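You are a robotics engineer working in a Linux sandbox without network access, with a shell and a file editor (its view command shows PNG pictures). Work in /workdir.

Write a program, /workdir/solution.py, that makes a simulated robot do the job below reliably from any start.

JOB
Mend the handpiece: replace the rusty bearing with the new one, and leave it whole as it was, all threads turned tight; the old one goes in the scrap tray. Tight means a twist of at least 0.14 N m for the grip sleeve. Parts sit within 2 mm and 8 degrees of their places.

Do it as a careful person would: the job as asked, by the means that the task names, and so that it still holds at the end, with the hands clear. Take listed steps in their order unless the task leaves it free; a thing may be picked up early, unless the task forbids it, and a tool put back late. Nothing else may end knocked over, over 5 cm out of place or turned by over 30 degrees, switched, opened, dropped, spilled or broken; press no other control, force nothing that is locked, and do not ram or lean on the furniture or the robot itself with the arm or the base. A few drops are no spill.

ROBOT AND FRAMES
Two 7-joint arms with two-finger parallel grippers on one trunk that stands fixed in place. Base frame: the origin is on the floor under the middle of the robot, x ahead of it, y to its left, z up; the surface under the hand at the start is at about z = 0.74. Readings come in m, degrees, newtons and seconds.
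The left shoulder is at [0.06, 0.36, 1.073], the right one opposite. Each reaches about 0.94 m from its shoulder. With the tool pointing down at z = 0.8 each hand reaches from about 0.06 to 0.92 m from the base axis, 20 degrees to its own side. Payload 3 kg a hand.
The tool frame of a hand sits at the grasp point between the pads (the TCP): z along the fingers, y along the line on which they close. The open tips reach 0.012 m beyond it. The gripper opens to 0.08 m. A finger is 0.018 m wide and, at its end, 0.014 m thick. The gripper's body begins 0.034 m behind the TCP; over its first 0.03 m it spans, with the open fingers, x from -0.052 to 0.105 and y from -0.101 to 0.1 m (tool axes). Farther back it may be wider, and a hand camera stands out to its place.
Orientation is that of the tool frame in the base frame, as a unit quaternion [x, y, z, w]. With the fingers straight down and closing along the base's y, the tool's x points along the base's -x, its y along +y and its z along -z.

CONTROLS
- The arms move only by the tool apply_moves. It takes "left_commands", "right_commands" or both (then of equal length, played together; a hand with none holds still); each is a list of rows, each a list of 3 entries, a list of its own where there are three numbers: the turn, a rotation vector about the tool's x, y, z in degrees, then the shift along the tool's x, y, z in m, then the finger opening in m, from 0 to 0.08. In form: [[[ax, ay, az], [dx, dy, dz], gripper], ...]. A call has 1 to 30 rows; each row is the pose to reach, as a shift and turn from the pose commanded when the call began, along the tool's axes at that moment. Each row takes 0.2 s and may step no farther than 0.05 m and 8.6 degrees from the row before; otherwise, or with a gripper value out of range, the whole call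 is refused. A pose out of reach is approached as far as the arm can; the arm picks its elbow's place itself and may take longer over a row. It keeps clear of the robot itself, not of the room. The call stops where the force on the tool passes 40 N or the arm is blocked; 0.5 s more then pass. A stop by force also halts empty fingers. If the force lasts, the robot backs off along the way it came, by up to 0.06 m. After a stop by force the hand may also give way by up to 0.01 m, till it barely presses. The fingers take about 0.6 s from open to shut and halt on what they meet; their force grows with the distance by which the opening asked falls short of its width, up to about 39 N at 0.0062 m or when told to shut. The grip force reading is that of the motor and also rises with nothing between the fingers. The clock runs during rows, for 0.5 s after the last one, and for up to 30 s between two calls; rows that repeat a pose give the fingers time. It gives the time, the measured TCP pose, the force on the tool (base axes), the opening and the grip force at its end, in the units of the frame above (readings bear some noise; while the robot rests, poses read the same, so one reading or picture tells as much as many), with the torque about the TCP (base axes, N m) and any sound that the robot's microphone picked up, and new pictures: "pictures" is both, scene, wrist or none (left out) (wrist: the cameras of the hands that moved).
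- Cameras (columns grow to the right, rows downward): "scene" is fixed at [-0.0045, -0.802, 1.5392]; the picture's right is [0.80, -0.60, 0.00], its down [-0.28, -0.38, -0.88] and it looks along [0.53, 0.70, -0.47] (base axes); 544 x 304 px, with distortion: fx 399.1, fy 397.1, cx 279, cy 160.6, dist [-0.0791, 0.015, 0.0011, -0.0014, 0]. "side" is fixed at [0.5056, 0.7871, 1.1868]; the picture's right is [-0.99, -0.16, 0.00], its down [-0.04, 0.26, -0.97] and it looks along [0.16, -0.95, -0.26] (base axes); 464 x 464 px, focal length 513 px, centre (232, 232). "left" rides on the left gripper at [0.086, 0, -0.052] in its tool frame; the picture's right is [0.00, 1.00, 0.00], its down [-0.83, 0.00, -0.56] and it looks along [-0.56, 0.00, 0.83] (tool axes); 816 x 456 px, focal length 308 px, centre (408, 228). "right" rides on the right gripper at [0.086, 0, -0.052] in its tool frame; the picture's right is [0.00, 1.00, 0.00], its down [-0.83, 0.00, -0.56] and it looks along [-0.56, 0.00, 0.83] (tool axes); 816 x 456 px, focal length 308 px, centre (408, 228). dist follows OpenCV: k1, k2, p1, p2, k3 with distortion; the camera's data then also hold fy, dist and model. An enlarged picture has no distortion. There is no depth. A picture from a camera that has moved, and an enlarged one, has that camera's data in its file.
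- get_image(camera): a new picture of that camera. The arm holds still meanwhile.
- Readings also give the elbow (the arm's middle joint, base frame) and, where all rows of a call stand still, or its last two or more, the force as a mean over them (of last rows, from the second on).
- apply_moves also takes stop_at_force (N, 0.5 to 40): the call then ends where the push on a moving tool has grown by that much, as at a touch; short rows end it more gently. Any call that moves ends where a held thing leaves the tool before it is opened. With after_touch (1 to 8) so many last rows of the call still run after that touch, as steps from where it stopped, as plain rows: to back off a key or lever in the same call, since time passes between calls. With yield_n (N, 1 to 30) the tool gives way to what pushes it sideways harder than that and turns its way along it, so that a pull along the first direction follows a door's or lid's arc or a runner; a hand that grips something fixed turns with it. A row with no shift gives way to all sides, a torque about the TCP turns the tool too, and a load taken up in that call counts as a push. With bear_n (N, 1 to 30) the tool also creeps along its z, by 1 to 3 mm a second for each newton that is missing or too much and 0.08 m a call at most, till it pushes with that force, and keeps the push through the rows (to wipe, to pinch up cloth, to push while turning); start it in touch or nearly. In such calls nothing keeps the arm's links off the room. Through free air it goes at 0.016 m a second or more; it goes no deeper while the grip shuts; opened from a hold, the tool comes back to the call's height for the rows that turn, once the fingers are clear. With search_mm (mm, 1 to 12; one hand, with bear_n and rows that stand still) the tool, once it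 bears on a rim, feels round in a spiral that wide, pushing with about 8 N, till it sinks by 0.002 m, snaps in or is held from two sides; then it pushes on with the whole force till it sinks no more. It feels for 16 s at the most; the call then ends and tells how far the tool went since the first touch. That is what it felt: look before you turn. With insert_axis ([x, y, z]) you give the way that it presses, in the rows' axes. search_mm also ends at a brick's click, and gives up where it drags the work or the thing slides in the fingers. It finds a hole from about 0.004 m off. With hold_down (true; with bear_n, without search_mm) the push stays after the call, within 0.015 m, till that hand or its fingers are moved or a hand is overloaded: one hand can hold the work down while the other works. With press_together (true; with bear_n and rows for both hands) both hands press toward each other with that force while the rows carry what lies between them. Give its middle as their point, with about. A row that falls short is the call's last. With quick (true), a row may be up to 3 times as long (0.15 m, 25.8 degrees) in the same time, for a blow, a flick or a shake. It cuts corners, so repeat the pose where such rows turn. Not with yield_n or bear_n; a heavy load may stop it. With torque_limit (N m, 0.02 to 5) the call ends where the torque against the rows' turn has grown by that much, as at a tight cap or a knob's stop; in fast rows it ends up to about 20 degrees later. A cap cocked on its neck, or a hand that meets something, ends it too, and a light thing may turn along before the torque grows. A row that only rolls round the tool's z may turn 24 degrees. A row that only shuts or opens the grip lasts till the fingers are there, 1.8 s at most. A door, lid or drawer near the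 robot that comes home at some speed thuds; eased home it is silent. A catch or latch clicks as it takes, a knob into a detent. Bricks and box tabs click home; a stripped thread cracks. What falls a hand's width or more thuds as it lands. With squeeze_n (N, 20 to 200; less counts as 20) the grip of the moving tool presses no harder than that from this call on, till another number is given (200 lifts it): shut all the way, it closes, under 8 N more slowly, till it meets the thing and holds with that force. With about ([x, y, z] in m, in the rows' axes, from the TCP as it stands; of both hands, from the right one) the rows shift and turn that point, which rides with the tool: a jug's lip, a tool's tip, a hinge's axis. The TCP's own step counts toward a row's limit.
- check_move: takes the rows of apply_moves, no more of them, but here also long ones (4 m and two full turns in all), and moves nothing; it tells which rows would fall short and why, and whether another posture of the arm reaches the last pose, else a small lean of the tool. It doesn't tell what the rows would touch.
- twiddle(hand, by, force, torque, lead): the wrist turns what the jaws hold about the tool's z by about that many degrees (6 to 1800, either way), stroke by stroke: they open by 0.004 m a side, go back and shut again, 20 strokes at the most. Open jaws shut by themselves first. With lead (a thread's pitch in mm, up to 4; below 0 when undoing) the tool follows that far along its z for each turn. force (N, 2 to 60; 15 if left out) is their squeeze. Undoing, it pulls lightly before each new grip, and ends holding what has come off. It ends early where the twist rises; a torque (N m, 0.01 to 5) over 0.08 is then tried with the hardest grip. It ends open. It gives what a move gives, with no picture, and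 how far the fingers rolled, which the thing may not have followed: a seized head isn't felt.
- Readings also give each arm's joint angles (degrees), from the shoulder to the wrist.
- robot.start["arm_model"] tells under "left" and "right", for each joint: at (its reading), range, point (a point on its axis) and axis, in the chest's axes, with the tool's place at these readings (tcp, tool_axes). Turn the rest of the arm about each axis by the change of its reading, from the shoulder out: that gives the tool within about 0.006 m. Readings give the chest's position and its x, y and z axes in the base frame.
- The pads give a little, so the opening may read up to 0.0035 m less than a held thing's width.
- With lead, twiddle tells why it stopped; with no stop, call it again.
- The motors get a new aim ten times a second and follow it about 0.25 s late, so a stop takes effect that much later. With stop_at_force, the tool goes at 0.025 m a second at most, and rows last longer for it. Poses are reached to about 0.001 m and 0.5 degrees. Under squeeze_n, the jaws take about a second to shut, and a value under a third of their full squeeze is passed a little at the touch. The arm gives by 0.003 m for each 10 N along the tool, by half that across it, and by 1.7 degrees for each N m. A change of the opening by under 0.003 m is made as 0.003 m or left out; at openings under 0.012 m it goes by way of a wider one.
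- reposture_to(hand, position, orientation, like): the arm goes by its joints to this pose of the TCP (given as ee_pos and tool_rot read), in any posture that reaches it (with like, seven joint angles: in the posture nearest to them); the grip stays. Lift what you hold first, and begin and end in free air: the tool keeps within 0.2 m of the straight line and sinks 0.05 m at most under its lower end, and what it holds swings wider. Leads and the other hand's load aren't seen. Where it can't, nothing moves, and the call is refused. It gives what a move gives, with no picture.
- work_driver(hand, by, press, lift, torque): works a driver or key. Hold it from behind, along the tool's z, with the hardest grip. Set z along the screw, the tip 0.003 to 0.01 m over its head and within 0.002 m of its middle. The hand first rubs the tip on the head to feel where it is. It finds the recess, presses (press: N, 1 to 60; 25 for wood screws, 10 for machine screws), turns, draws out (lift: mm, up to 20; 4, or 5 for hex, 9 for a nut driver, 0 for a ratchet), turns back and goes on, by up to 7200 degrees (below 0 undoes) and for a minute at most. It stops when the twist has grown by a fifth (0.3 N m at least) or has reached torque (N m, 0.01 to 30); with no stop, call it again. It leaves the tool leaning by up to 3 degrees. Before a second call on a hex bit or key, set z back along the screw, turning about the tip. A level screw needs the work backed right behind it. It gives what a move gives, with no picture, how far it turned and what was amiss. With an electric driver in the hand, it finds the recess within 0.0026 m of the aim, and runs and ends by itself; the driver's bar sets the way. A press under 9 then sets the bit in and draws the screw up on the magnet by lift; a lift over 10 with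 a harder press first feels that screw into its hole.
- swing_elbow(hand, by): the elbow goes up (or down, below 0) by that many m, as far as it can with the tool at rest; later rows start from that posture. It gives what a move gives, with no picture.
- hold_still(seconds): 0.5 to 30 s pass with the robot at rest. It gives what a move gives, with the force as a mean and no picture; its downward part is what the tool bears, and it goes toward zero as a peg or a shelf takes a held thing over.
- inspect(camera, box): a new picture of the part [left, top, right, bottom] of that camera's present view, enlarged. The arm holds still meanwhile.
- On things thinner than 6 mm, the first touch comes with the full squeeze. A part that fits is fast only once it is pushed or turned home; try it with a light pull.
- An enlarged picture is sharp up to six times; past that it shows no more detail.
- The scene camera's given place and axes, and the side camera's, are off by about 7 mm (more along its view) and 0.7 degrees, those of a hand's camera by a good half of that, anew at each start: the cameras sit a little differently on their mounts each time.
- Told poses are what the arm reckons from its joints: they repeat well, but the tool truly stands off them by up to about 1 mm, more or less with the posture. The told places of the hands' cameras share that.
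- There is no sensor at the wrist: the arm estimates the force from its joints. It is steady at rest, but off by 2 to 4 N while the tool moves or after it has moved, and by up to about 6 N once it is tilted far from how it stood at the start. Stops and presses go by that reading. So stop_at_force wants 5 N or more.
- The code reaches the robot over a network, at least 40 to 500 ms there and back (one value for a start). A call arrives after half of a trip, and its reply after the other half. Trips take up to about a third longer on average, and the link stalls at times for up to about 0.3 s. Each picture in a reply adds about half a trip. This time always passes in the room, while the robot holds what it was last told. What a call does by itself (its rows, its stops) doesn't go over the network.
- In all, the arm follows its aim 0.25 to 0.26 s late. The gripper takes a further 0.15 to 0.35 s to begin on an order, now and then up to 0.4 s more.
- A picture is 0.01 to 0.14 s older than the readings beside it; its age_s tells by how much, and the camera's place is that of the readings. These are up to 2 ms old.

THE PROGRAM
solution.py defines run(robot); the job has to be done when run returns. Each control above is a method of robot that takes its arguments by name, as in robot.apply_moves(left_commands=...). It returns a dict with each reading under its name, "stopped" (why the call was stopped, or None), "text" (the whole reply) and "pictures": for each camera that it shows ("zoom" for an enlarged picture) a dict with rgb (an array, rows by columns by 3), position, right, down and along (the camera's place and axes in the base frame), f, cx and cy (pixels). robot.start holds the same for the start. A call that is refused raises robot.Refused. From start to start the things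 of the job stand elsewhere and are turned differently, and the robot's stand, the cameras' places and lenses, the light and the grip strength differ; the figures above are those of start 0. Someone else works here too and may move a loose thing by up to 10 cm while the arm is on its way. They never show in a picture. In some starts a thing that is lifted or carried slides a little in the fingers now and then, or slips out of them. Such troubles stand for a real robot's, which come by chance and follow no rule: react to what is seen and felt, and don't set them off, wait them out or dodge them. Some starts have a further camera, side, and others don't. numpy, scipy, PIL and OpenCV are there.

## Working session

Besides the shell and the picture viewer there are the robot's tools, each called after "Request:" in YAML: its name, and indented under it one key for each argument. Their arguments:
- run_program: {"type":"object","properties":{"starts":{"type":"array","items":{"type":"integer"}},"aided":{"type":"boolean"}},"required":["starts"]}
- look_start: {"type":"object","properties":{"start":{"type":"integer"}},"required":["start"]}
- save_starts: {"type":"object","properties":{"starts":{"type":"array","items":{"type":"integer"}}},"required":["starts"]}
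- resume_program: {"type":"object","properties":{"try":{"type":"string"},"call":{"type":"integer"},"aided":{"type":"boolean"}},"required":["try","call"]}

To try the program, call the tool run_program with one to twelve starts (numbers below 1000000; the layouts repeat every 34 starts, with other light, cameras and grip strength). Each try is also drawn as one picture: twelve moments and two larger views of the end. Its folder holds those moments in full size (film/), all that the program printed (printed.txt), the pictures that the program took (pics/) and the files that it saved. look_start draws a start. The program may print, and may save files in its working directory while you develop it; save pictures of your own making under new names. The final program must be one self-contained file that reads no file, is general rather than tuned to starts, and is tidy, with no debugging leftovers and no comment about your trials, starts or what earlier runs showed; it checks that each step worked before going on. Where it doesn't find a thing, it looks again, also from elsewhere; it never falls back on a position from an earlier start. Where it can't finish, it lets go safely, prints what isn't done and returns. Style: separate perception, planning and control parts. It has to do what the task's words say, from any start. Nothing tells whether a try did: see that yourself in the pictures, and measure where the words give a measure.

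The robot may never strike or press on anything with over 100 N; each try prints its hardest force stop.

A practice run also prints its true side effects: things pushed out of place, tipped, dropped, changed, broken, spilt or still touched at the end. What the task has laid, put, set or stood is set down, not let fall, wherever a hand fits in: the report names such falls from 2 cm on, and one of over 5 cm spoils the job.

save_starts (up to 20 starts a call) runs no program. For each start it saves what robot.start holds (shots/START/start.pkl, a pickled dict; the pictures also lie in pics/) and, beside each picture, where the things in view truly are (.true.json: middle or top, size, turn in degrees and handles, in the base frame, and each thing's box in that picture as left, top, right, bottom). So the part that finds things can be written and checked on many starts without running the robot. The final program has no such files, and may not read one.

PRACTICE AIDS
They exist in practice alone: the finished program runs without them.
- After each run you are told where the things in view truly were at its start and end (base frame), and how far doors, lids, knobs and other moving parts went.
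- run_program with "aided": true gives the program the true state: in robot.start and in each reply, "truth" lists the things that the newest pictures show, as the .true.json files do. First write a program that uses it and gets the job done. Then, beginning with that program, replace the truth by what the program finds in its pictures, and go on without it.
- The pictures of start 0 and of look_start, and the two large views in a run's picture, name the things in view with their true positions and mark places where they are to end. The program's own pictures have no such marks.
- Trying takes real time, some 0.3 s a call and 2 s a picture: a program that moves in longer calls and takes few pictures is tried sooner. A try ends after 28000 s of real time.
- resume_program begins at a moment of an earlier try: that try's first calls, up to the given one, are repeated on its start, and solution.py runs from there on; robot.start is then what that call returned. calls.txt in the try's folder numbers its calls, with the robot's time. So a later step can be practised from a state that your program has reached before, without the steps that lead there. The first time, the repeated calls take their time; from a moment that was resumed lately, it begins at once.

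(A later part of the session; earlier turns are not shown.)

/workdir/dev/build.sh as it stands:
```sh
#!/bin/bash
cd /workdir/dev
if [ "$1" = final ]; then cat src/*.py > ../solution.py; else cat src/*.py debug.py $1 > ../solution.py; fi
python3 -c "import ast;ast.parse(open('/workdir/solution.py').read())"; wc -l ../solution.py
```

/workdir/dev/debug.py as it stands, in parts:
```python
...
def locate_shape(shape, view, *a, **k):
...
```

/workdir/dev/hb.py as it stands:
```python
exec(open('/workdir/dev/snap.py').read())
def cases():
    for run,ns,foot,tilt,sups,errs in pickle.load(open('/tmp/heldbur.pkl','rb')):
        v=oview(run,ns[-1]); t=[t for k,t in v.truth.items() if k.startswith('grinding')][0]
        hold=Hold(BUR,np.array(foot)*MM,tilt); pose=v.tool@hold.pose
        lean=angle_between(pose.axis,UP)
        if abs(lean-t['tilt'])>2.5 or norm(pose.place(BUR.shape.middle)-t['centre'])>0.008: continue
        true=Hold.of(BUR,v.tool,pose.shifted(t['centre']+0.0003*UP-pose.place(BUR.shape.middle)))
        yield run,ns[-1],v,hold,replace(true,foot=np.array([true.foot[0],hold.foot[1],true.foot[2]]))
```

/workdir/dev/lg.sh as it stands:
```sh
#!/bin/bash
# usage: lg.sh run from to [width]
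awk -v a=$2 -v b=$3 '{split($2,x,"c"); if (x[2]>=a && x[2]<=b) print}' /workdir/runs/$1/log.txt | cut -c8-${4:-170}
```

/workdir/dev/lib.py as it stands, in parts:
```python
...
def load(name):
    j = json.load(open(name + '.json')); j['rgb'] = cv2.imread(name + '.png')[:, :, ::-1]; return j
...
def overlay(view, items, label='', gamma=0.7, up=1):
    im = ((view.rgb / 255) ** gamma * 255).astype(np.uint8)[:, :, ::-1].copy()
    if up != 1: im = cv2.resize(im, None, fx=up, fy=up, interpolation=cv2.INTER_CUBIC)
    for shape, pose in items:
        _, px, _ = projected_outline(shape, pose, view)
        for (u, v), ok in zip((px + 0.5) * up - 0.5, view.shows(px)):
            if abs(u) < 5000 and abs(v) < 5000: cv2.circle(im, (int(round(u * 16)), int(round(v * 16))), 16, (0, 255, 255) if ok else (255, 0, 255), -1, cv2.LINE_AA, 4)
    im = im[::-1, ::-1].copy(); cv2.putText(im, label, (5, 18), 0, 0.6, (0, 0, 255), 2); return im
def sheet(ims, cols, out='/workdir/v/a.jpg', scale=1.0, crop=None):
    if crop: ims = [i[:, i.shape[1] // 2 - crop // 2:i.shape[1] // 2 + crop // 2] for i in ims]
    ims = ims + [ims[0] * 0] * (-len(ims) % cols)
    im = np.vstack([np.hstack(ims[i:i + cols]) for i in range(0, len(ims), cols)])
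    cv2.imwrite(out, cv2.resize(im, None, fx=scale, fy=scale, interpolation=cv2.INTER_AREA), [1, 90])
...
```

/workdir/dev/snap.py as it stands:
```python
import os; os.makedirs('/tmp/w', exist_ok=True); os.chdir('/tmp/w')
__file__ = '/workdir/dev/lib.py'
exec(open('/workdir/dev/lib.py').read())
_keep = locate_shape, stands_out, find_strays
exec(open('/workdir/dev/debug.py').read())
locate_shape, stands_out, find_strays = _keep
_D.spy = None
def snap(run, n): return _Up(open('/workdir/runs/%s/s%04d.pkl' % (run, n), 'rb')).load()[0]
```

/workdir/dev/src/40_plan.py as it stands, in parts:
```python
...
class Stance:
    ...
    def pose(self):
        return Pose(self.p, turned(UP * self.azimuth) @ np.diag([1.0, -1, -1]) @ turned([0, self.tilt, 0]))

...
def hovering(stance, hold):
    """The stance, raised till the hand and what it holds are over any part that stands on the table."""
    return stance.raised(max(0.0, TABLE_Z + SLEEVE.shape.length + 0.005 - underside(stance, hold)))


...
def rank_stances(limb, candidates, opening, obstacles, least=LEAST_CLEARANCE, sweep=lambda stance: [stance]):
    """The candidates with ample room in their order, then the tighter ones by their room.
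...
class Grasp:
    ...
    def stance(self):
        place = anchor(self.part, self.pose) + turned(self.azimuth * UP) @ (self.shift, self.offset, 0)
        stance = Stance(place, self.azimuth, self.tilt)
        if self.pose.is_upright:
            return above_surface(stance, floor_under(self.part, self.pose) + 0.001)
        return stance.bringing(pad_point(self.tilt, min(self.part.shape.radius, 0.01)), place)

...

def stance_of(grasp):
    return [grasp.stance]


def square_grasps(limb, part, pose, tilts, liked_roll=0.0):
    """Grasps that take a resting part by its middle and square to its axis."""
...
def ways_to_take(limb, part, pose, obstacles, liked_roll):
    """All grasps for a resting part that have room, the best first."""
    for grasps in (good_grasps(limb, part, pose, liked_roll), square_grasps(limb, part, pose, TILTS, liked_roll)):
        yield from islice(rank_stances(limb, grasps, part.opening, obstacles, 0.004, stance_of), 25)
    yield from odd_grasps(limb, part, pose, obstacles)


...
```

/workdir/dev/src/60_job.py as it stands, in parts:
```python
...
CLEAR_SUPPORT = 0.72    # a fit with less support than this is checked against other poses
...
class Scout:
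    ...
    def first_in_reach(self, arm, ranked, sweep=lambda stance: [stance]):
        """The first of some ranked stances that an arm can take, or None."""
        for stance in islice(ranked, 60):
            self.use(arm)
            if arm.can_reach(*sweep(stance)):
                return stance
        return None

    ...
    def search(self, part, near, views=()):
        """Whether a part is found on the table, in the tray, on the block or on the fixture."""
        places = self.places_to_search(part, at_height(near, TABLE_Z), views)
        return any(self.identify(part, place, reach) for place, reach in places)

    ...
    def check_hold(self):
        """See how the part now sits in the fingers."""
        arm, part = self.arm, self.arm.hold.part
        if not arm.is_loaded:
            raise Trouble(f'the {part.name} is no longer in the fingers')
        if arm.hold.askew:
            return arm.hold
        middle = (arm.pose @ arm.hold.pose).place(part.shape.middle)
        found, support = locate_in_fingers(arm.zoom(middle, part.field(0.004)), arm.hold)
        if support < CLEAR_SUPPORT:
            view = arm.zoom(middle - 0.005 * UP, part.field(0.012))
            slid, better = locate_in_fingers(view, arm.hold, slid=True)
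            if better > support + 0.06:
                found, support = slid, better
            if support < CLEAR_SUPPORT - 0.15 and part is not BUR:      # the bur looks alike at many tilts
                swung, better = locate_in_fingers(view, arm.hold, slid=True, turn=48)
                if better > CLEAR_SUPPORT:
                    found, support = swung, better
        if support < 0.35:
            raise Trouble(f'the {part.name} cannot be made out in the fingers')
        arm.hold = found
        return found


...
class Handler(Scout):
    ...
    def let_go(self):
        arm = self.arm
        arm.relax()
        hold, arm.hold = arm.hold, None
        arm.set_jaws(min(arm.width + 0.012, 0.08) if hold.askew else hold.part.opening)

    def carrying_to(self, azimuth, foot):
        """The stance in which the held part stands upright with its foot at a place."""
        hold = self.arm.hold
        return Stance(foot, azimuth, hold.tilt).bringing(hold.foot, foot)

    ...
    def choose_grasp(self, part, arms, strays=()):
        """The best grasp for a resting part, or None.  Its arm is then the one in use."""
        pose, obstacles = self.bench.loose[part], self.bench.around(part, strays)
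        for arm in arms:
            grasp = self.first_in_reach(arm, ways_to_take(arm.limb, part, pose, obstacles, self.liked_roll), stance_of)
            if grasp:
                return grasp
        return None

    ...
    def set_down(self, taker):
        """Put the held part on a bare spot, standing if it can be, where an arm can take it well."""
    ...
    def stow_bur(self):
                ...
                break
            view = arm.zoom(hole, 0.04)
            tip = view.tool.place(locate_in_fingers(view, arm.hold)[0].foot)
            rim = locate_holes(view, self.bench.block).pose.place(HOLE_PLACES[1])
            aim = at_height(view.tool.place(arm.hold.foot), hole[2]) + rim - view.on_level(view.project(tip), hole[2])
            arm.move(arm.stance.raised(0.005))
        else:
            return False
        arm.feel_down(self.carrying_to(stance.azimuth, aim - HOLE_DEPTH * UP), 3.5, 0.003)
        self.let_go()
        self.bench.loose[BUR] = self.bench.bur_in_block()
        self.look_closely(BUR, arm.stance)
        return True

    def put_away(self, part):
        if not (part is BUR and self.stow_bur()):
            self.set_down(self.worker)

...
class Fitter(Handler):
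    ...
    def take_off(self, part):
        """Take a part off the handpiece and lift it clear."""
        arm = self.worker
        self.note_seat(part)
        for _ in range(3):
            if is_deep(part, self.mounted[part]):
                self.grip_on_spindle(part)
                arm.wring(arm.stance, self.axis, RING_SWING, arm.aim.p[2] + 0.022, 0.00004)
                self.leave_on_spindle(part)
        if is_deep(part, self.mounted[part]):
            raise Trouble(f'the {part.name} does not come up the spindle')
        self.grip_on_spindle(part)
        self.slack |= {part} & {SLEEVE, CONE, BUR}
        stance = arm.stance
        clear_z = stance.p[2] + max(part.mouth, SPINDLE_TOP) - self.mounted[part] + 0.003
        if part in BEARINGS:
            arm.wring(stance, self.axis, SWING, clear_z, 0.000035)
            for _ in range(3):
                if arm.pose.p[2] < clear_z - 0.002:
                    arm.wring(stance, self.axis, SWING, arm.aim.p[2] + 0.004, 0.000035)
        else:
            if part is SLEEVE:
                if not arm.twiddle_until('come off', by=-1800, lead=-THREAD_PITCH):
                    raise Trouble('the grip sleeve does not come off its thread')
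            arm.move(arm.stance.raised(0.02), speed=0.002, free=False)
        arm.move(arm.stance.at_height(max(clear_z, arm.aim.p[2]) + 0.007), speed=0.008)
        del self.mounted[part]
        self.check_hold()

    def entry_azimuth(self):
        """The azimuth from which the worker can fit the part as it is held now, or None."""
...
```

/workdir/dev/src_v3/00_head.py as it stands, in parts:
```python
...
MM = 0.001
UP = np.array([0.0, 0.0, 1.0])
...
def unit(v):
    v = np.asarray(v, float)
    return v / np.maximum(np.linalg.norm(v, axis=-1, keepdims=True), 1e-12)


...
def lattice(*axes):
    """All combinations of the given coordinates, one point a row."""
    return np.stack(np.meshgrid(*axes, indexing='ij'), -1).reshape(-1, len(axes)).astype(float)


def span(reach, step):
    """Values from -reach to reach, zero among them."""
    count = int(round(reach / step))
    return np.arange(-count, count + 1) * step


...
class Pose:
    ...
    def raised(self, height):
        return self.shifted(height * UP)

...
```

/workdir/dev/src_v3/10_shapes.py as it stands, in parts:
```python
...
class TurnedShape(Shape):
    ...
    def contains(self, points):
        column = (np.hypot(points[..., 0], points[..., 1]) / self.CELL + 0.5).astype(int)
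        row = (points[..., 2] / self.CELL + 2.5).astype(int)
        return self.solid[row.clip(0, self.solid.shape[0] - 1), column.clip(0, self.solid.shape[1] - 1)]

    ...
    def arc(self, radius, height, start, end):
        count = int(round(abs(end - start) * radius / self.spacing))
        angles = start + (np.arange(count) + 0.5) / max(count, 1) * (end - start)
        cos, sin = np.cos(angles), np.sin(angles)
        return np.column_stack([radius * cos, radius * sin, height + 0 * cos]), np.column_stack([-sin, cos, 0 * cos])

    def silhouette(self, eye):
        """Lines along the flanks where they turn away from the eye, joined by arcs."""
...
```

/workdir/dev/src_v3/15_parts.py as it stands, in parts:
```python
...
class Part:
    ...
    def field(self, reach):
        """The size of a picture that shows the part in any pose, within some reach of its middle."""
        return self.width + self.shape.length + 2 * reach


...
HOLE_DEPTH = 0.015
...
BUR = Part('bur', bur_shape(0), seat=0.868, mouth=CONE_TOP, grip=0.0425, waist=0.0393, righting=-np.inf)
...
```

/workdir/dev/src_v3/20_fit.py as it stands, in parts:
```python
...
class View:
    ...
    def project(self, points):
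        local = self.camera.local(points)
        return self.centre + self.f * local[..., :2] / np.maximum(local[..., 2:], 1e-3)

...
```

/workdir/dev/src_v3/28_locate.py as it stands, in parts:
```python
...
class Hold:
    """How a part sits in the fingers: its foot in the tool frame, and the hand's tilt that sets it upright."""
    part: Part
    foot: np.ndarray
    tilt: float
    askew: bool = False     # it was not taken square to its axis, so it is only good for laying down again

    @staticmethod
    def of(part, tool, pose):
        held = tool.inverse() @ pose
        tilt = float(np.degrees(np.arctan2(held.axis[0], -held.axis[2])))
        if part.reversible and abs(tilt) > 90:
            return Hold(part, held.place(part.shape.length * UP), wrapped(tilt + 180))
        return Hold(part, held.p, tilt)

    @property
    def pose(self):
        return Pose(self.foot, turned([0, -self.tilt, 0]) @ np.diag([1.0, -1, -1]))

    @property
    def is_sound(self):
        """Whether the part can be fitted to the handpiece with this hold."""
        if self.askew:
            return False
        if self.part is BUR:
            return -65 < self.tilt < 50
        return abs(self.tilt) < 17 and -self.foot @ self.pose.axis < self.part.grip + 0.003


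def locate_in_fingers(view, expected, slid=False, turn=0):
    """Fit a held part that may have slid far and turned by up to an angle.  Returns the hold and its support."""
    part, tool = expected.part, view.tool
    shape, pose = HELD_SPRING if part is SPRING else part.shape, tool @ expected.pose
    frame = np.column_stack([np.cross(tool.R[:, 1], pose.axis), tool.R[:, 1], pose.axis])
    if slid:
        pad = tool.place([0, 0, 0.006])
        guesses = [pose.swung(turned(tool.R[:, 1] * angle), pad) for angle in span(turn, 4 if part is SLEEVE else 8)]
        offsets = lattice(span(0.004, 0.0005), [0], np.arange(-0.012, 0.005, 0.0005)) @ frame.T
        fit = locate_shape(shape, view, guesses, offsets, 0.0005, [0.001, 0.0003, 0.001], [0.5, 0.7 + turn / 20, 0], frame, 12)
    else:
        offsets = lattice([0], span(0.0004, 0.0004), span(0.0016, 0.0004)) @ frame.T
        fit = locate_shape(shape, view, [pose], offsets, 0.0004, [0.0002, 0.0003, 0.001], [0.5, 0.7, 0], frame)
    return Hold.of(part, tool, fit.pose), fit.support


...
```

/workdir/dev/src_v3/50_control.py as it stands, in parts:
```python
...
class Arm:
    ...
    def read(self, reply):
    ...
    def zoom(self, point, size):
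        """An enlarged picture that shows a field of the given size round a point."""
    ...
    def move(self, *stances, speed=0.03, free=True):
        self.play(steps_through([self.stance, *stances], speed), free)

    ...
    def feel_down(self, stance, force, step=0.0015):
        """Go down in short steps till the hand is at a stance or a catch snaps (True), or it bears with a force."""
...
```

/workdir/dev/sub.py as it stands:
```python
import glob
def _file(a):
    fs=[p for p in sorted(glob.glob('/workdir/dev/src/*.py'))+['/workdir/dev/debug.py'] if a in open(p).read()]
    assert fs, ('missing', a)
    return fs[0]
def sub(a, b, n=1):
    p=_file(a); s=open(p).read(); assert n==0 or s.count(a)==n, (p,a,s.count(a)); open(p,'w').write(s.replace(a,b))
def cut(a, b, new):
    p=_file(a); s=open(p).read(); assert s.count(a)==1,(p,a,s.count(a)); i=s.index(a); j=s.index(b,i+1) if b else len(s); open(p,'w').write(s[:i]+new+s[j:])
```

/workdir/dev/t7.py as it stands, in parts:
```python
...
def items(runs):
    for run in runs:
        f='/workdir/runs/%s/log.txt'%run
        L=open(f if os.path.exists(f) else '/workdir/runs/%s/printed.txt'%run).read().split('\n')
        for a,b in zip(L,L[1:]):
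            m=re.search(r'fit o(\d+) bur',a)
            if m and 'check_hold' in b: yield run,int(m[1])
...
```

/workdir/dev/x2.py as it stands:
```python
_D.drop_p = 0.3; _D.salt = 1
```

View /workdir/v/a.jpg

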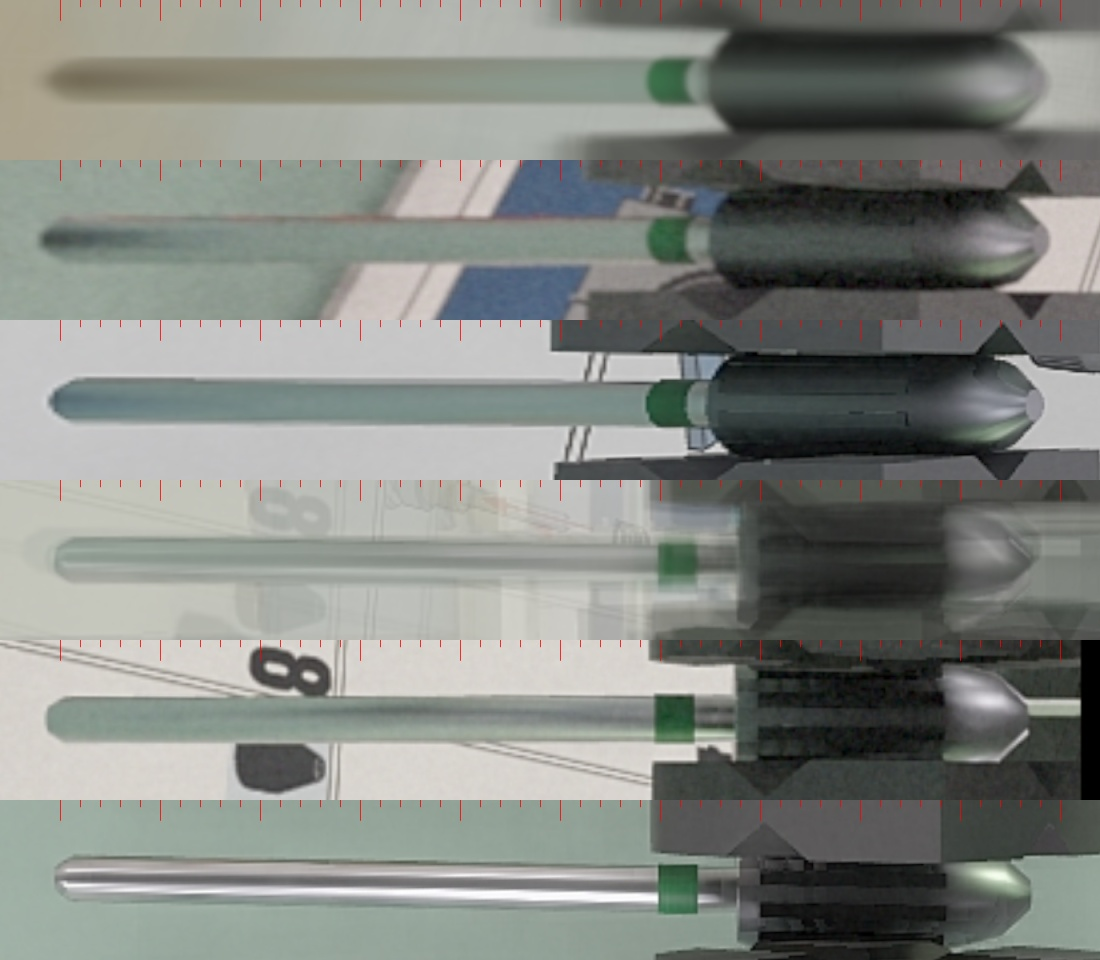

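```bash
cd /workdir && cat > /tmp/t4.py <<'EOF'
exec(open('/workdir/dev/hb.py').read())
import sys
from multiprocessing import Pool
class Slim(TurnedShape):
    thin=5; size_sd=0.015; rep=1
    def outline(self, eye):
        pieces = self.silhouette(eye) + [self.arc(radius, height, 0, 2 * np.pi) for radius, height in self.rings]
        points, tangents = (np.vstack(column) for column in zip(*pieces))
        depths = np.arange(0.6 * MM, 0.01, 0.7 * MM)
        hidden = self.contains(points[:, None] + depths[:, None] * unit(eye - points)[:, None]).any(1)
        keep = ~hidden & ((abs(tangents[:, 2]) < 0.95) | (np.arange(len(points)) % self.thin == 0))
        return points[keep], tangents[keep]
def mk(thin,size_sd,spacing,rings=((1.17,29.8),(1.17,31.8))):
    head = [(2.1, 33.9), (3, 35.3), (3, 43.3), (2.48, 45.5), (1.64, 47.5), (0.86, 48.8)]
    s=Slim([(0.7,0),(1.17,0.8),(1.17,33.8)]+head,[(0,48.8),(0,0)],list(rings),[-3]); s.thin=thin; s.size_sd=size_sd; s.spacing=spacing*MM; return s
def lif(shape, view, expected, slid, xs=0.001):
    tool=view.tool; pose=tool@expected.pose
    frame = np.column_stack([np.cross(tool.R[:, 1], pose.axis), tool.R[:, 1], pose.axis])
    if slid:
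        offsets = lattice(span(0.005, 0.0005), [0], np.arange(-0.012, 0.005, 0.0005)) @ frame.T
        fit = locate_shape(shape, view, [pose], offsets, 0.0005, [xs, 0.0003, 0.001], [0.5, 0.7, 0], frame, 12)
    else:
        offsets = lattice([0], span(0.0004, 0.0004), span(0.0016, 0.0004)) @ frame.T
        fit = locate_shape(shape, view, [pose], offsets, 0.0004, [0.0002, 0.0003, 0.001], [0.5, 0.7, 0], frame)
    return Hold.of(BUR, tool, fit.pose), fit.support
V={'old':BUR.shape,'t5':mk(5,.015,.45),'t5s0':mk(5,.004,.45),'t10d':mk(12,.004,.25),'t24d':mk(24,.004,.25)}
C=list(cases())
def one(i):
    run,n,v,hold,true=C[i]; ax=true.pose.axis; px=np.cross([0,1,0],ax); r={}
    for name,shape in V.items():
        for k,p in enumerate((0*ax,-0.004*px,0.004*ax)):
            ex=replace(true,foot=true.foot+p)
            a,sa=lif(shape,v,ex,False); b,sb=lif(shape,v,ex,True)
            r[name,k]=((a.foot-true.foot)@px*1e3,(a.foot-true.foot)@ax*1e3,sa,(b.foot-true.foot)@px*1e3,(b.foot-true.foot)@ax*1e3,sb)
    return run,n,true.tilt,r
R=Pool(os.cpu_count()).map(one,range(len(C))); pickle.dump(R,open('/tmp/r4.pkl','wb'))
for grp,f in (('upright',lambda t:abs(t)<20),('-39',lambda t:abs(t+39)<8),('other',lambda t:abs(t)>20 and abs(t+39)>8)):
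    for name in V:
        s=''
        for k in range(3):
            A=np.array([r[name,k] for _,_,t,r in R if f(t)])
            s+=' | near sup %.2f(%.2f) slid e %+.1f sd %.1f >2.5:%d sup %.2f'%(np.median(A[:,2]),np.percentile(A[:,2],5 if k==0 else 95),A[:,3].mean(),A[:,3].std(),(abs(A[:,3])>2.5).sum(),np.median(A[:,5]))
        print(grp,name.ljust(5),s)
EOF
nproc; time OMP_NUM_THREADS=1 python3 /tmp/t4.py
```

```text
2
upright old    | near sup 0.83(0.74) slid e +1.3 sd 1.4 >2.5:23 sup 0.86 | near sup 0.68(0.82) slid e +0.2 sd 1.0 >2.5:3 sup 0.84 | near sup 0.75(0.81) slid e +1.4 sd 1.5 >2.5:26 sup 0.85
upright t5     | near sup 0.69(0.58) slid e +0.1 sd 1.6 >2.5:10 sup 0.72 | near sup 0.56(0.66) slid e -0.2 sd 1.1 >2.5:3 sup 0.72 | near sup 0.52(0.61) slid e +0.2 sd 1.4 >2.5:8 sup 0.72
upright t5s0   | near sup 0.68(0.58) slid e +0.2 sd 1.6 >2.5:11 sup 0.72 | near sup 0.55(0.65) slid e -0.2 sd 1.1 >2.5:3 sup 0.71 | near sup 0.52(0.61) slid e +0.3 sd 1.5 >2.5:9 sup 0.72
upright t10d   | near sup 0.64(0.53) slid e +0.2 sd 1.5 >2.5:11 sup 0.69 | near sup 0.52(0.62) slid e -0.2 sd 1.1 >2.5:2 sup 0.68 | near sup 0.45(0.54) slid e +0.2 sd 1.5 >2.5:11 sup 0.68
upright t24d   | near sup 0.62(0.50) slid e +0.2 sd 1.5 >2.5:10 sup 0.67 | near sup 0.50(0.61) slid e -0.2 sd 1.1 >2.5:3 sup 0.66 | near sup 0.42(0.52) slid e +0.2 sd 1.5 >2.5:10 sup 0.67
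-39 old    | near sup 0.74(0.54) slid e +2.8 sd 1.8 >2.5:15 sup 0.76 | near sup 0.72(0.80) slid e +0.4 sd 1.0 >2.5:1 sup 0.77 | near sup 0.70(0.84) slid e +2.7 sd 2.0 >2.5:14 sup 0.76
-39 t5     | near sup 0.69(0.52) slid e +2.6 sd 2.2 >2.5:15 sup 0.73 | near sup 0.60(0.70) slid e -0.3 sd 1.6 >2.5:1 sup 0.72 | near sup 0.56(0.66) slid e +2.1 sd 2.4 >2.5:13 sup 0.73
-39 t5s0   | near sup 0.69(0.52) slid e +2.9 sd 2.1 >2.5:16 sup 0.73 | near sup 0.59(0.70) slid e -0.4 sd 1.8 >2.5:2 sup 0.71 | near sup 0.56(0.67) slid e +2.5 sd 2.2 >2.5:14 sup 0.74
-39 t10d   | near sup 0.70(0.50) slid e +1.4 sd 2.0 >2.5:9 sup 0.72 | near sup 0.57(0.66) slid e -0.4 sd 1.6 >2.5:1 sup 0.71 | near sup 0.51(0.61) slid e +1.6 sd 2.1 >2.5:10 sup 0.72
-39 t24d   | near sup 0.70(0.50) slid e +1.5 sd 2.1 >2.5:10 sup 0.73 | near sup 0.56(0.65) slid e -0.1 sd 0.9 >2.5:0 sup 0.71 | near sup 0.50(0.59) slid e +1.6 sd 2.2 >2.5:10 sup 0.75
other old    | near sup 0.73(0.62) slid e +0.1 sd 2.4 >2.5:6 sup 0.75 | near sup 0.64(0.75) slid e -1.1 sd 3.0 >2.5:4 sup 0.75 | near sup 0.65(0.83) slid e +0.3 sd 2.2 >2.5:5 sup 0.74
other t5     | near sup 0.68(0.60) slid e +0.3 sd 1.1 >2.5:0 sup 0.71 | near sup 0.55(0.63) slid e -0.1 sd 1.5 >2.5:1 sup 0.71 | near sup 0.54(0.70) slid e +0.3 sd 1.2 >2.5:1 sup 0.72
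other t5s0   | near sup 0.67(0.60) slid e +0.3 sd 1.1 >2.5:0 sup 0.72 | near sup 0.55(0.62) slid e -0.1 sd 0.9 >2.5:0 sup 0.69 | near sup 0.53(0.69) slid e +0.4 sd 1.2 >2.5:1 sup 0.72
other t10d   | near sup 0.67(0.55) slid e +0.3 sd 1.2 >2.5:0 sup 0.69 | near sup 0.50(0.63) slid e -0.4 sd 1.4 >2.5:1 sup 0.69 | near sup 0.50(0.70) slid e +0.3 sd 1.2 >2.5:1 sup 0.69
other t24d   | near sup 0.65(0.54) slid e +0.3 sd 1.1 >2.5:0 sup 0.68 | near sup 0.48(0.63) slid e -0.1 sd 0.9 >2.5:0 sup 0.68 | near sup 0.48(0.68) slid e +0.3 sd 1.3 >2.5:1 sup 0.68
real	1m48.449s
user	3m24.579s
sys	0m1.902s
```

```bash
cd /workdir && cat > /tmp/t5.py <<'EOF'
src=open('/tmp/t4.py').read(); exec(src[:src.index('def one')])
R=pickle.load(open('/tmp/r4.pkl','rb')); ims=[]; seen=set()
for c,(run,n,t,r) in zip(C,R):
    a=r['t24d',0]
    if abs(t+39)<8: print(run,n,'%.1f'%t,np.round(a,2))
    if abs(a[3])>2.5 and (run,abs(t)>20) not in seen and len(ims)<12:
        seen.add((run,abs(t)>20)); v,true=c[2],c[4]
        for slid in (False,True):
            h,s=lif(V['t24d'],v,true,slid); im=overlay(v,[(V['t24d'],v.tool@h.pose)],up=2); u=im.shape[1]-int(2*v.project((v.tool@h.pose).p)[0]); im=im[:,u-75:u+75].copy()
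            cv2.putText(im,'%s %.2f'%(run[-2:],s),(0,20),0,.7,(0,0,255),2); ims.append(im)
sheet(ims,12)
EOF
python3 /tmp/t5.py
```

```text
036_start0 168 -39.0 [ 0.02 -0.03  0.71  2.63  0.    0.73]
036_start0 169 -39.0 [-0.01 -0.26  0.76 -0.92 -0.28  0.81]
038_start68 162 -39.0 [ 0.03  0.69  0.69 -1.39  0.62  0.72]
038_start68 163 -39.1 [-0.02 -0.26  0.69 -0.45 -0.3   0.73]
038_start69 186 -39.0 [ 0.02 -1.4   0.6   4.73 -1.26  0.74]
038_start69 188 -39.1 [-0.   -0.7   0.66  1.96 -0.65  0.67]
038_start72 134 -46.0 [0.   0.84 0.64 3.3  1.42 0.68]
038_start72 136 -46.0 [ 0.02 -0.22  0.59  4.06  0.48  0.64]
038_start72 137 -46.0 [-0.04 -0.35  0.67  0.1  -0.33  0.65]
038_start72 138 -46.0 [-0.   -0.71  0.44 -0.04 -0.46  0.58]
038_start72 140 -46.0 [-0.04 -0.46  0.63  4.61  0.39  0.63]
038_start78 158 -39.0 [-0.   -0.2   0.5   2.52 -0.04  0.63]
038_start78 160 -39.0 [-0.01  1.92  0.55 -1.47 -0.02  0.62]
038_start79 94 -39.0 [-0.03  0.14  0.7  -0.12  0.14  0.76]
038_start79 95 -39.0 [-0.06  0.35  0.8  -0.61  0.35  0.82]
040_start70 14 -38.9 [-0.01  1.22  0.7   0.2   1.2   0.71]
040_start70 15 -38.9 [-0.03  0.2   0.78  0.07  0.2   0.78]
043_start74 83 -39.0 [-0.04 -0.38  0.74  4.87 -0.42  0.81]
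043_start74 84 -39.0 [ 0.01 -0.28  0.78  3.88 -0.34  0.79]
043_start74 85 -39.0 [-0.    0.21  0.85 -0.39  0.26  0.89]
043_start74 86 -39.0 [ 0.07 -0.19  0.76  0.4  -0.25  0.88]
043_start74 134 -39.0 [-0.01 -0.28  0.7   3.25 -0.33  0.78]
043_start74 135 -39.0 [-0.08 -0.86  0.77  2.6  -0.88  0.81]
```

View /workdir/v/a.jpg

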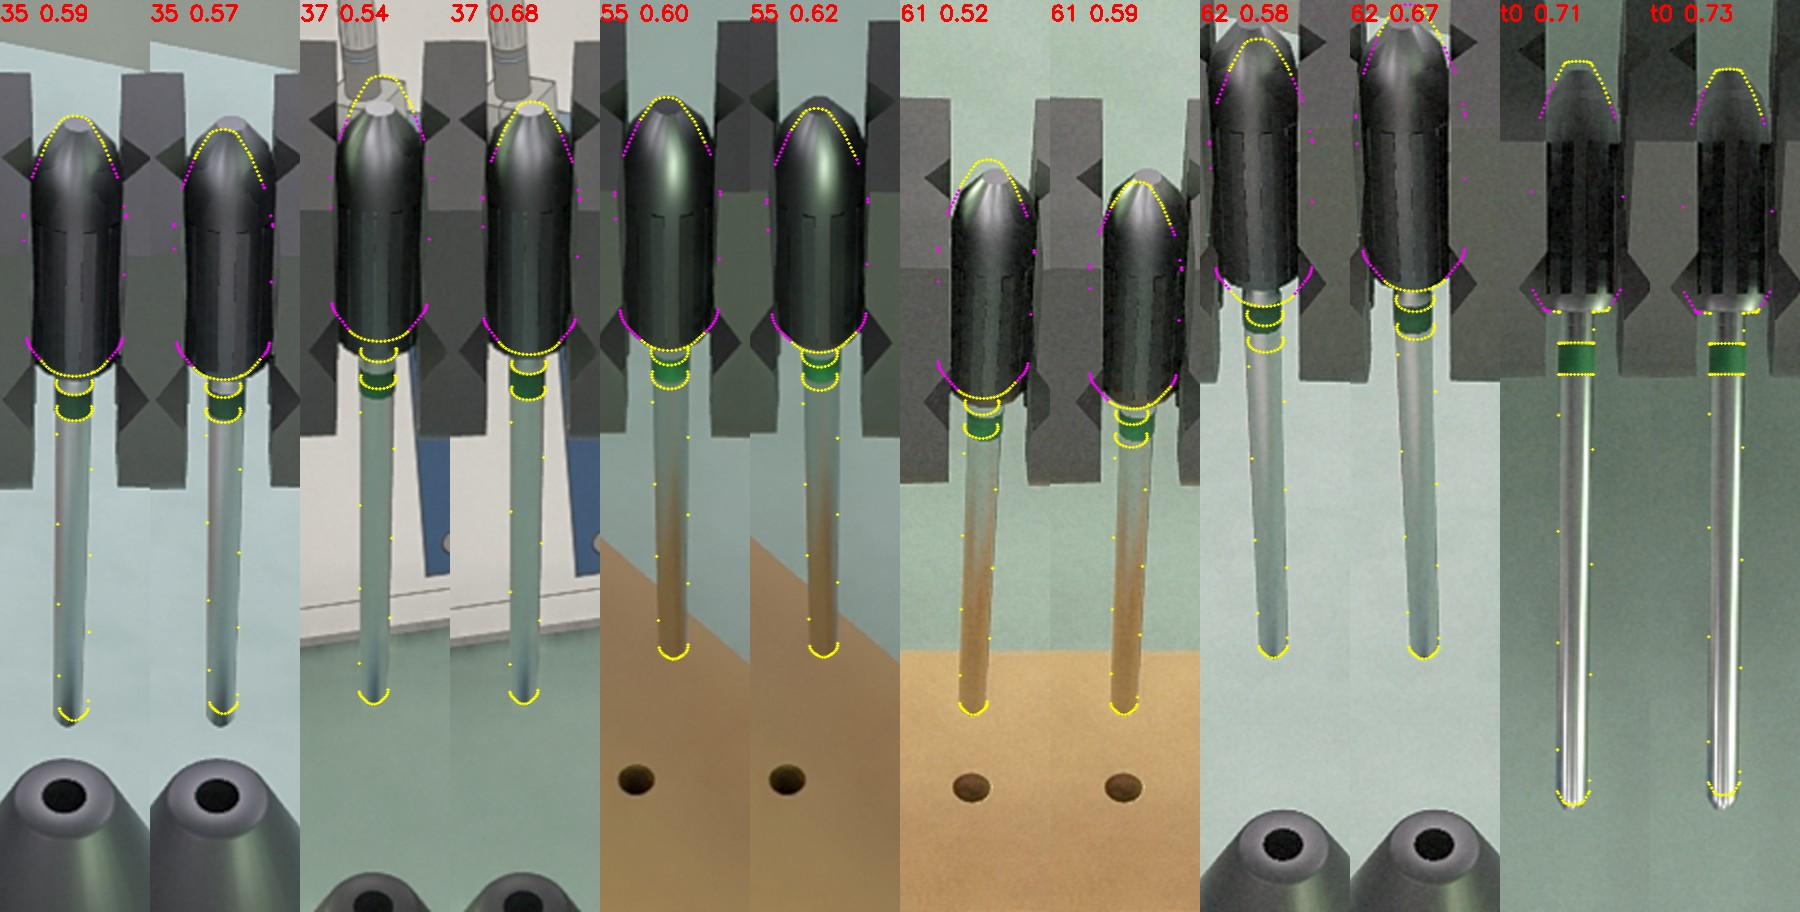

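```bash
cd /workdir && cat > /tmp/t6.py <<'EOF'
import pickle,numpy as np
for run,ns,foot,tilt,sups,errs in pickle.load(open('/tmp/heldbur.pkl','rb')):
    if len(ns)>1 or np.hypot(*errs[-1][:2])>2.5: print(run,ns,foot,tilt,sups,errs)
EOF
python3 /tmp/t6.py | cut -c1-170
```

```text
035_start35 [11] [0.0, 0.4, 41.1] -0.1 [0.79] [[-3.1, -2.9, 1.3]]
035_start35 [12] [-0.1, 0.2, 39.7] 0.1 [0.77] [[-4.2, -1.3, 2.5]]
035_start35 [81] [3.6, 0.4, 40.8] -5.0 [0.81] [[-4.5, -1.5, 0.6]]
035_start35 [82] [3.5, 0.3, 40.8] -5.0 [0.81] [[-3.5, -2.0, 0.9]]
037_start63 [87, 88] [18.9, 0.0, 42.0] -39.3 [0.46, 0.85] [[1.1, -0.4, -0.0], [0.5, 0.6, -6.2]]
037_start63 [89] [19.0, -0.0, 42.1] -39.3 [0.75] [[1.0, -5.5, -0.2]]
037_start63 [90] [19.7, -0.3, 42.9] -39.3 [0.81] [[1.3, -6.1, -2.3]]
037_start63 [91] [19.7, -0.3, 43.0] -39.3 [0.72] [[5.7, 3.9, -2.0]]
037_start63 [92] [19.7, -0.2, 42.9] -39.3 [0.67] [[5.5, 3.5, -1.7]]
037_start63 [93] [19.8, -0.2, 43.1] -39.4 [0.79] [[-4.1, -4.2, -2.5]]
037_start63 [94] [19.8, -0.1, 43.1] -39.4 [0.8] [[-4.0, -4.4, -1.7]]
037_start63 [95] [19.0, -0.5, 42.1] -39.4 [0.83] [[5.4, -3.0, -0.9]]
037_start63 [96] [19.7, -0.1, 42.9] -39.4 [0.74] [[5.7, -2.3, -2.0]]
037_start63 [97] [19.7, -0.1, 42.9] -39.4 [0.8] [[1.1, -5.9, -2.3]]
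037_start63 [98] [19.7, -0.1, 42.9] -39.3 [0.76] [[1.4, -5.8, -2.0]]
037_start63 [99] [19.7, -0.2, 42.9] -39.4 [0.78] [[5.3, 3.9, -2.0]]
038_start68 [144, 145] [30.4, 0.3, 28.9] -59.1 [0.68, 0.82] [[0.2, -0.7, -0.2], [-1.2, -0.8, 2.3]]
038_start68 [147] [30.8, 0.1, 29.1] -59.0 [0.73] [[0.1, 3.0, -1.1]]
038_start68 [148, 149] [30.5, 0.1, 29.0] -59.1 [0.71, 0.7] [[-0.2, 2.5, -0.4], [-0.1, 1.0, -0.0]]
038_start68 [161, 162] [16.8, 0.5, 39.1] -39.0 [0.71, 0.68] [[0.1, -1.9, 0.5], [0.3, -0.4, 0.3]]
038_start69 [177, 178] [-40.6, -0.3, 11.8] 87.0 [0.62, 0.8] [[-1.1, -1.4, -0.1], [-1.0, -0.4, -1.1]]
038_start69 [179, 180] [-41.0, -0.0, 11.8] 86.9 [0.7, 0.74] [[-1.2, 0.2, -1.0], [0.4, -1.5, 0.9]]
038_start69 [185, 186] [14.4, 0.2, 42.6] -39.0 [0.5, 0.63] [[-1.9, -0.0, -0.1], [-1.6, -0.1, -4.2]]
038_start69 [187, 188] [16.8, 0.7, 41.4] -39.1 [0.71, 0.81] [[1.9, 1.8, -0.2], [-0.2, 0.4, -0.8]]
038_start72 [133, 134] [18.3, -0.1, 39.2] -46.0 [0.68, 0.81] [[1.1, -2.3, 0.2], [0.7, -2.1, -3.5]]
038_start72 [135, 136] [19.1, -0.0, 39.9] -46.0 [0.72, 0.67] [[-0.2, -4.3, 0.6], [0.5, -1.9, -0.0]]
038_start72 [137] [18.4, -0.2, 39.2] -46.0 [0.75] [[-0.3, -3.9, 1.3]]
038_start72 [138] [19.0, -0.4, 39.9] -46.0 [0.73] [[0.2, -3.9, 0.4]]
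038_start72 [139, 140] [19.6, -0.3, 39.6] -46.0 [0.68, 0.77] [[-0.1, -3.8, 0.2], [-0.1, -3.2, 0.2]]
038_start77 [107, 108] [28.0, 0.1, 30.6] -59.0 [0.68, 0.71] [[-0.3, -0.6, 0.4], [-0.3, -2.2, 0.7]]
038_start78 [157, 158] [16.8, -0.5, 39.1] -39.0 [0.53, 0.48] [[-1.4, -2.7, 0.1], [0.0, -0.7, -4.2]]
038_start78 [159, 160] [18.0, -0.9, 40.6] -39.0 [0.56, 0.49] [[0.2, -0.5, 1.6], [3.8, -2.3, 0.8]]
038_start79 [80, 81] [24.3, -0.0, 33.1] -59.0 [0.67, 0.75] [[0.1, -0.3, 0.5], [-1.8, 1.0, -3.5]]
038_start79 [88, 89] [37.5, -0.1, 5.0] -102.0 [0.68, 0.8] [[0.8, -0.4, 0.2], [3.3, -2.1, -1.6]]
038_start79 [90] [37.0, 0.1, 5.1] -102.1 [0.89] [[-4.0, -3.9, -1.7]]
043_start74 [77, 78] [-38.9, -0.3, 9.7] 90.8 [0.64, 0.68] [[2.5, 1.6, -1.0], [0.8, 1.0, -3.3]]
043_start74 [82, 83] [15.0, 0.0, 43.7] -39.0 [0.66, 0.88] [[-0.4, 0.4, -0.0], [1.4, 0.8, -4.4]]
043_start74 [84] [14.2, -0.1, 42.6] -39.0 [0.9] [[4.0, 2.8, -0.0]]
043_start74 [85] [14.2, -0.0, 42.5] -39.0 [0.9] [[3.7, 3.2, 0.4]]
043_start74 [86] [14.2, 0.1, 42.5] -39.0 [0.89] [[4.5, 3.1, -0.1]]
043_start74 [87] [14.6, -0.0, 43.0] -39.1 [0.75] [[5.8, 6.3, -1.1]]
043_start74 [108, 109] [-3.3, -0.3, 39.6] -1.0 [0.38, 0.55] [[1.2, 2.1, -9.7], [-1.4, -0.9, -6.0]]
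043_start74 [110, 111] [-3.3, -0.1, 39.8] -1.0 [0.59, 0.57] [[2.6, -0.6, -5.7], [6.4, -2.3, -0.9]]
```

```bash
cd /workdir && cat > /tmp/t7.py <<'EOF'
src=open('/tmp/t4.py').read(); exec(src[:src.index('def one')])
def along(shape, view, expected):
    tool=view.tool; pose=tool@expected.pose
    frame = np.column_stack([np.cross(tool.R[:, 1], pose.axis), tool.R[:, 1], pose.axis])
    offsets = lattice([0], span(0.0004,0.0004), np.arange(-0.008, 0.004, 0.0004)) @ frame.T
    fit = locate_shape(shape, view, [pose], offsets, 0.0004, [0.0002, 0.0003, 0.001], [0.7, 0.7, 0], frame, 6)
    return Hold.of(BUR, tool, fit.pose), fit.support
def one(i):
    run,n,v,hold,true=C[i]; ax=true.pose.axis; r={}
    for name in ('old','t5','t10d'):
        for k,p in enumerate((0*ax,0.004*ax)):
            a,sa=along(V[name],v,replace(true,foot=true.foot+p)); r[name,k]=((a.foot-true.foot)@ax*1e3,(a.foot-true.foot)[1]*1e3,sa)
    return run,n,true.tilt,r
R=Pool(2).map(one,range(len(C)))
for grp,f in (('upright',lambda t:abs(t)<20),('tilted',lambda t:abs(t)>20)):
    for name in ('old','t5','t10d'):
        s=''
        for k in range(2):
            A=np.array([r[name,k] for _,_,t,r in R if f(t)])
            s+=' | e %+.1f sd %.1f >2:%d  y sd %.2f max %.1f sup %.2f min %.2f'%(A[:,0].mean(),A[:,0].std(),(abs(A[:,0])>2).sum(),A[:,1].std(),abs(A[:,1]).max(),np.median(A[:,2]),A[:,2].min())
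        print(grp,name.ljust(5),s)
EOF
OMP_NUM_THREADS=1 python3 /tmp/t7.py
```

```text
upright old    | e -0.8 sd 0.8 >2:9  y sd 0.07 max 0.4 sup 0.84 min 0.63 | e -0.7 sd 1.0 >2:10  y sd 0.07 max 0.4 sup 0.84 min 0.63
upright t5     | e -0.6 sd 0.9 >2:7  y sd 0.07 max 0.4 sup 0.69 min 0.54 | e -0.6 sd 0.9 >2:7  y sd 0.07 max 0.4 sup 0.69 min 0.53
upright t10d   | e -0.7 sd 0.8 >2:6  y sd 0.07 max 0.4 sup 0.65 min 0.49 | e -0.7 sd 0.8 >2:7  y sd 0.07 max 0.4 sup 0.65 min 0.49
tilted old    | e +0.1 sd 0.9 >2:2  y sd 0.22 max 0.6 sup 0.74 min 0.44 | e +0.0 sd 0.9 >2:3  y sd 0.20 max 0.6 sup 0.74 min 0.44
tilted t5     | e +0.3 sd 1.0 >2:4  y sd 0.19 max 0.4 sup 0.69 min 0.52 | e +0.3 sd 1.0 >2:4  y sd 0.20 max 0.4 sup 0.69 min 0.53
tilted t10d   | e +0.2 sd 0.9 >2:3  y sd 0.19 max 0.5 sup 0.68 min 0.50 | e +0.3 sd 0.8 >2:3  y sd 0.18 max 0.5 sup 0.68 min 0.49
```

```bash
cd /workdir && cat > /tmp/t8.py <<'EOF'
import glob,re,numpy as np
for f in sorted(glob.glob('/workdir/runs/0[34]*/log.txt')):
    run=f.split('/')[-2]
    if int(run[:3])<35: continue
    L=open(f).read().split('\n'); o=[]
    for i,l in enumerate(L):
        if '> stow_bur' in l:
            ind=len(l.split('>')[0].split('c',1)[1].lstrip('0123456789')); fd=[]
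            for m in L[i+1:]:
                if '> ' in m and 'stow' not in m or 'TROUBLE' in m or 'DROP' in m: break
                g=re.search(r'feel_down  (\w+) to (\S+) p \[\S+\s+\S+\s+([\d.]+)',m)
                if g: fd.append((g[1][0],(float(g[3])-float(g[2]))*1e3))
            if fd: o.append('%d:%s%.1f'%(len(fd)-1,*fd[-1]))
    print(run[4:].replace('start',''),*o,end=' | ')
EOF
python3 /tmp/t8.py
```

```text
35 | 36 2:T-0.7 | 37 1:T0.0 | 38 1:T-1.1 | 39 1:T-0.9 | 42 1:F1.3 | 45 2:T-0.3 | 49 1:T0.3 | 55 3:T-0.9 | 60 2:T-1.0 | 61 1:T-0.6 | 62 | 0 | 6 | 36 1:T-0.9 | 38 1:T-0.9 | 42 1:T-0.2 | 45 2:T-0.1 | 49 2:T-0.1 | 55 1:T0.0 | 60 2:T-0.8 | 63 1:T-0.6 | 64 1:T0.1 | 65 1:T0.1 | 66 2:T-0.9 | 67 1:T-1.0 | 68 1:T-0.2 | 69 | 70 1:T-0.9 | 71 | 72 | 73 1:T-1.0 | 74 | 75 1:T-0.1 | 76 | 77 1:T0.1 | 78 | 79 | 70 | 70 | 76 | 75 | 74 8:F7.3 | 
```

```bash
cd /workdir && cat > /tmp/e1.py <<'EOF'
exec(open('/workdir/dev/sub.py').read())
sub('''        offsets = lattice(span(0.004, 0.0005), [0], np.arange(-0.012, 0.005, 0.0005)) @ frame.T
        fit = locate_shape(shape, view, guesses, offsets, 0.0005, [0.001, 0.0003, 0.001], [0.5, 0.7 + turn / 20, 0], frame, 12)
''', '''        across = 0.0 if part is BUR else 0.004      # the bur is too thin for its distance to be told
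        offsets = lattice(span(across, 0.0005), [0], np.arange(-0.012, 0.005, 0.0005)) @ frame.T
        fit = locate_shape(shape, view, guesses, offsets, 0.0005, [0.0002 + across / 5, 0.0003, 0.001],
                           [0.5, 0.7 + turn / 20, 0], frame, 12)
''')
sub('''        if support < CLEAR_SUPPORT:
            view = arm.zoom(middle - 0.005 * UP, part.field(0.012))''', '''        if support < CLEAR_SUPPORT or part is BUR:
            view = arm.zoom(middle - 0.005 * UP, part.field(0.012))''')
sub('''        arm.feel_down(self.carrying_to(stance.azimuth, aim - HOLE_DEPTH * UP), 3.5, 0.003)
        self.let_go()
''', '''        bottom = self.carrying_to(stance.azimuth, aim - HOLE_DEPTH * UP)
        arm.feel_down(bottom, 3.5, 0.003)
        if arm.pose.p[2] > bottom.p[2] + 0.003:
            arm.move(bottom.raised(HOLE_DEPTH + 0.005), speed=0.005)
            return False
        self.let_go()
''')
sub('''                del self.mounted[part]
                self.put_away(part)
''', '''                del self.mounted[part]
                arm.hold = replace(arm.hold, askew=True)
                self.set_down(arm)
''')
sub("askew: bool = False     # it was not taken square to its axis, so it is only good for laying down again",
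    "askew: bool = False     # it is not held square, so it is only good for laying down again")
EOF
python3 /tmp/e1.py; grep -n "def span" -A5 dev/src/00_head.py; dev/lg.sh 038_start68 780 810 150 | grep -E "TROUBLE|choose_grasp|grip  |check_hold|fit o|feel_down|enter|!"; dev/lg.sh 038_start79 505 530 170 | grep -E "TROUBLE|choose_grasp|!|check"; dev/lg.sh 038_start72 700 717 170 | grep -E "TROUBLE|choose_grasp|!|check"
```

```text
79:def span(reach, step):
80-    """Values from -reach to reach, zero among them."""
81-    count = int(round(reach / step))
82-    return np.arange(-count, count + 1) * step
83-
84-
c784     feel_down  True to 0.9044 p [0.6905 0.0771 0.9046] lag 1.2 w 0.0046
c792        fit o151 bur sup 0.82 seen 0.71 at [0.5628 0.0897 0.8513] lean 86.9 err [0.4 1.3 6.6] tilt 73
c792      check_hold  foot [29.7 -0.2 28.6] tilt -59.0 w 0.0046
c798      feel_down  False to 0.7533 p [0.5522 0.0533 0.7551] lag 1.8 w 0.0046
c803       fit o152 bur sup 0.68 seen 1.00 at [0.5643 0.0897 0.7411] lean 86.9 err [ 2.2 -1.9  0.4] tilt 87
c804       fit o153 bur sup 0.62 seen 1.00 at [0.5642 0.0906 0.7414] lean 87.1 err [ 0.7 -0.6  0.7] tilt 87
c804   TROUBLE in drive : the bur has gone down beside its place
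c809      fit o154 bur sup 0.30 seen 1.00 at [0.7695 0.2699 0.745 ] lean 3.7 err [213.8 200.3  27.4] tilt 87
c506     check_hold  foot [-44.5  -0.   18.5] tilt 79.0 w 0.0044
c510     check_hold  foot [-44.5  -0.   18.5] tilt 79.0 w 0.0044
c523     choose_grasp bur az -34 tilt 48 p [0.5969 0.0763 0.7549] skew 0 shift 0 off 0 hold -39 left room 75.3
c527     ! ['left hand out of reach, approached as far as the arm can: row 4 (row 4: joint 6 at its end (1 is at the shoulder); short by 0.019 m and 0.0 degrees)']
c528     ! ['left hand out of reach, approached as far as the arm can: row 3 (row 3: joint 6 at its end (1 is at the shoulder); short by 0.005 m and 0.0 degrees)']
c528   TROUBLE in pick_up : the left hand cannot get to [0.597 0.076 0.814]
c700     check_hold  foot [-38.    0.1  17.7] tilt 78.7 w 0.0046
c712     choose_grasp bur az -25 tilt 48 p [0.626  0.1518 0.7549] skew 0 shift 0 off 0 hold -39 left room 107.4
c715     ! ['left hand out of reach, approached as far as the arm can: row 4 (row 4: joint 6 at its end (1 is at the shoulder); short by 0.02 m and 0.0 degrees)']
c716     ! ['left hand out of reach, approached as far as the arm can: row 2 (row 2: joint 6 at its end (1 is at the shoulder); short by 0.003 m and 0.0 degrees)']
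c716   TROUBLE in pick_up : the left hand cannot get to [0.626 0.152 0.814]
```

```bash
cd /workdir && cat > /tmp/e1.py <<'EOF'
exec(open('/workdir/dev/sub.py').read())
sub('''            grasp = self.first_in_reach(arm, ways_to_take(arm.limb, part, pose, obstacles, self.liked_roll), stance_of)
''', '''            grasp = self.first_in_reach(arm, ways_to_take(arm.limb, part, pose, obstacles, self.liked_roll),
                                        lambda way: [hovering(way.stance, None), way.stance])
''')
sub('''        yield from islice(rank_stances(limb, grasps, part.opening, obstacles, 0.004, stance_of), 25)''',
    '''        yield from islice(rank_stances(limb, grasps, part.opening, obstacles, 0.004, lambda way: [way.stance]), 25)''')
sub('''def stance_of(grasp):
    return [grasp.stance]


''', '')
EOF
python3 /tmp/e1.py; python3 dev/undef.py; echo "_D.drop_p = 0.3; _D.salt = 2" > dev/x2.py; dev/build.sh x2.py
```

```text
undefined []
unused []
unknown attrs []
long lines [562, 956, 1925, 1979]
2484 ../solution.py
```

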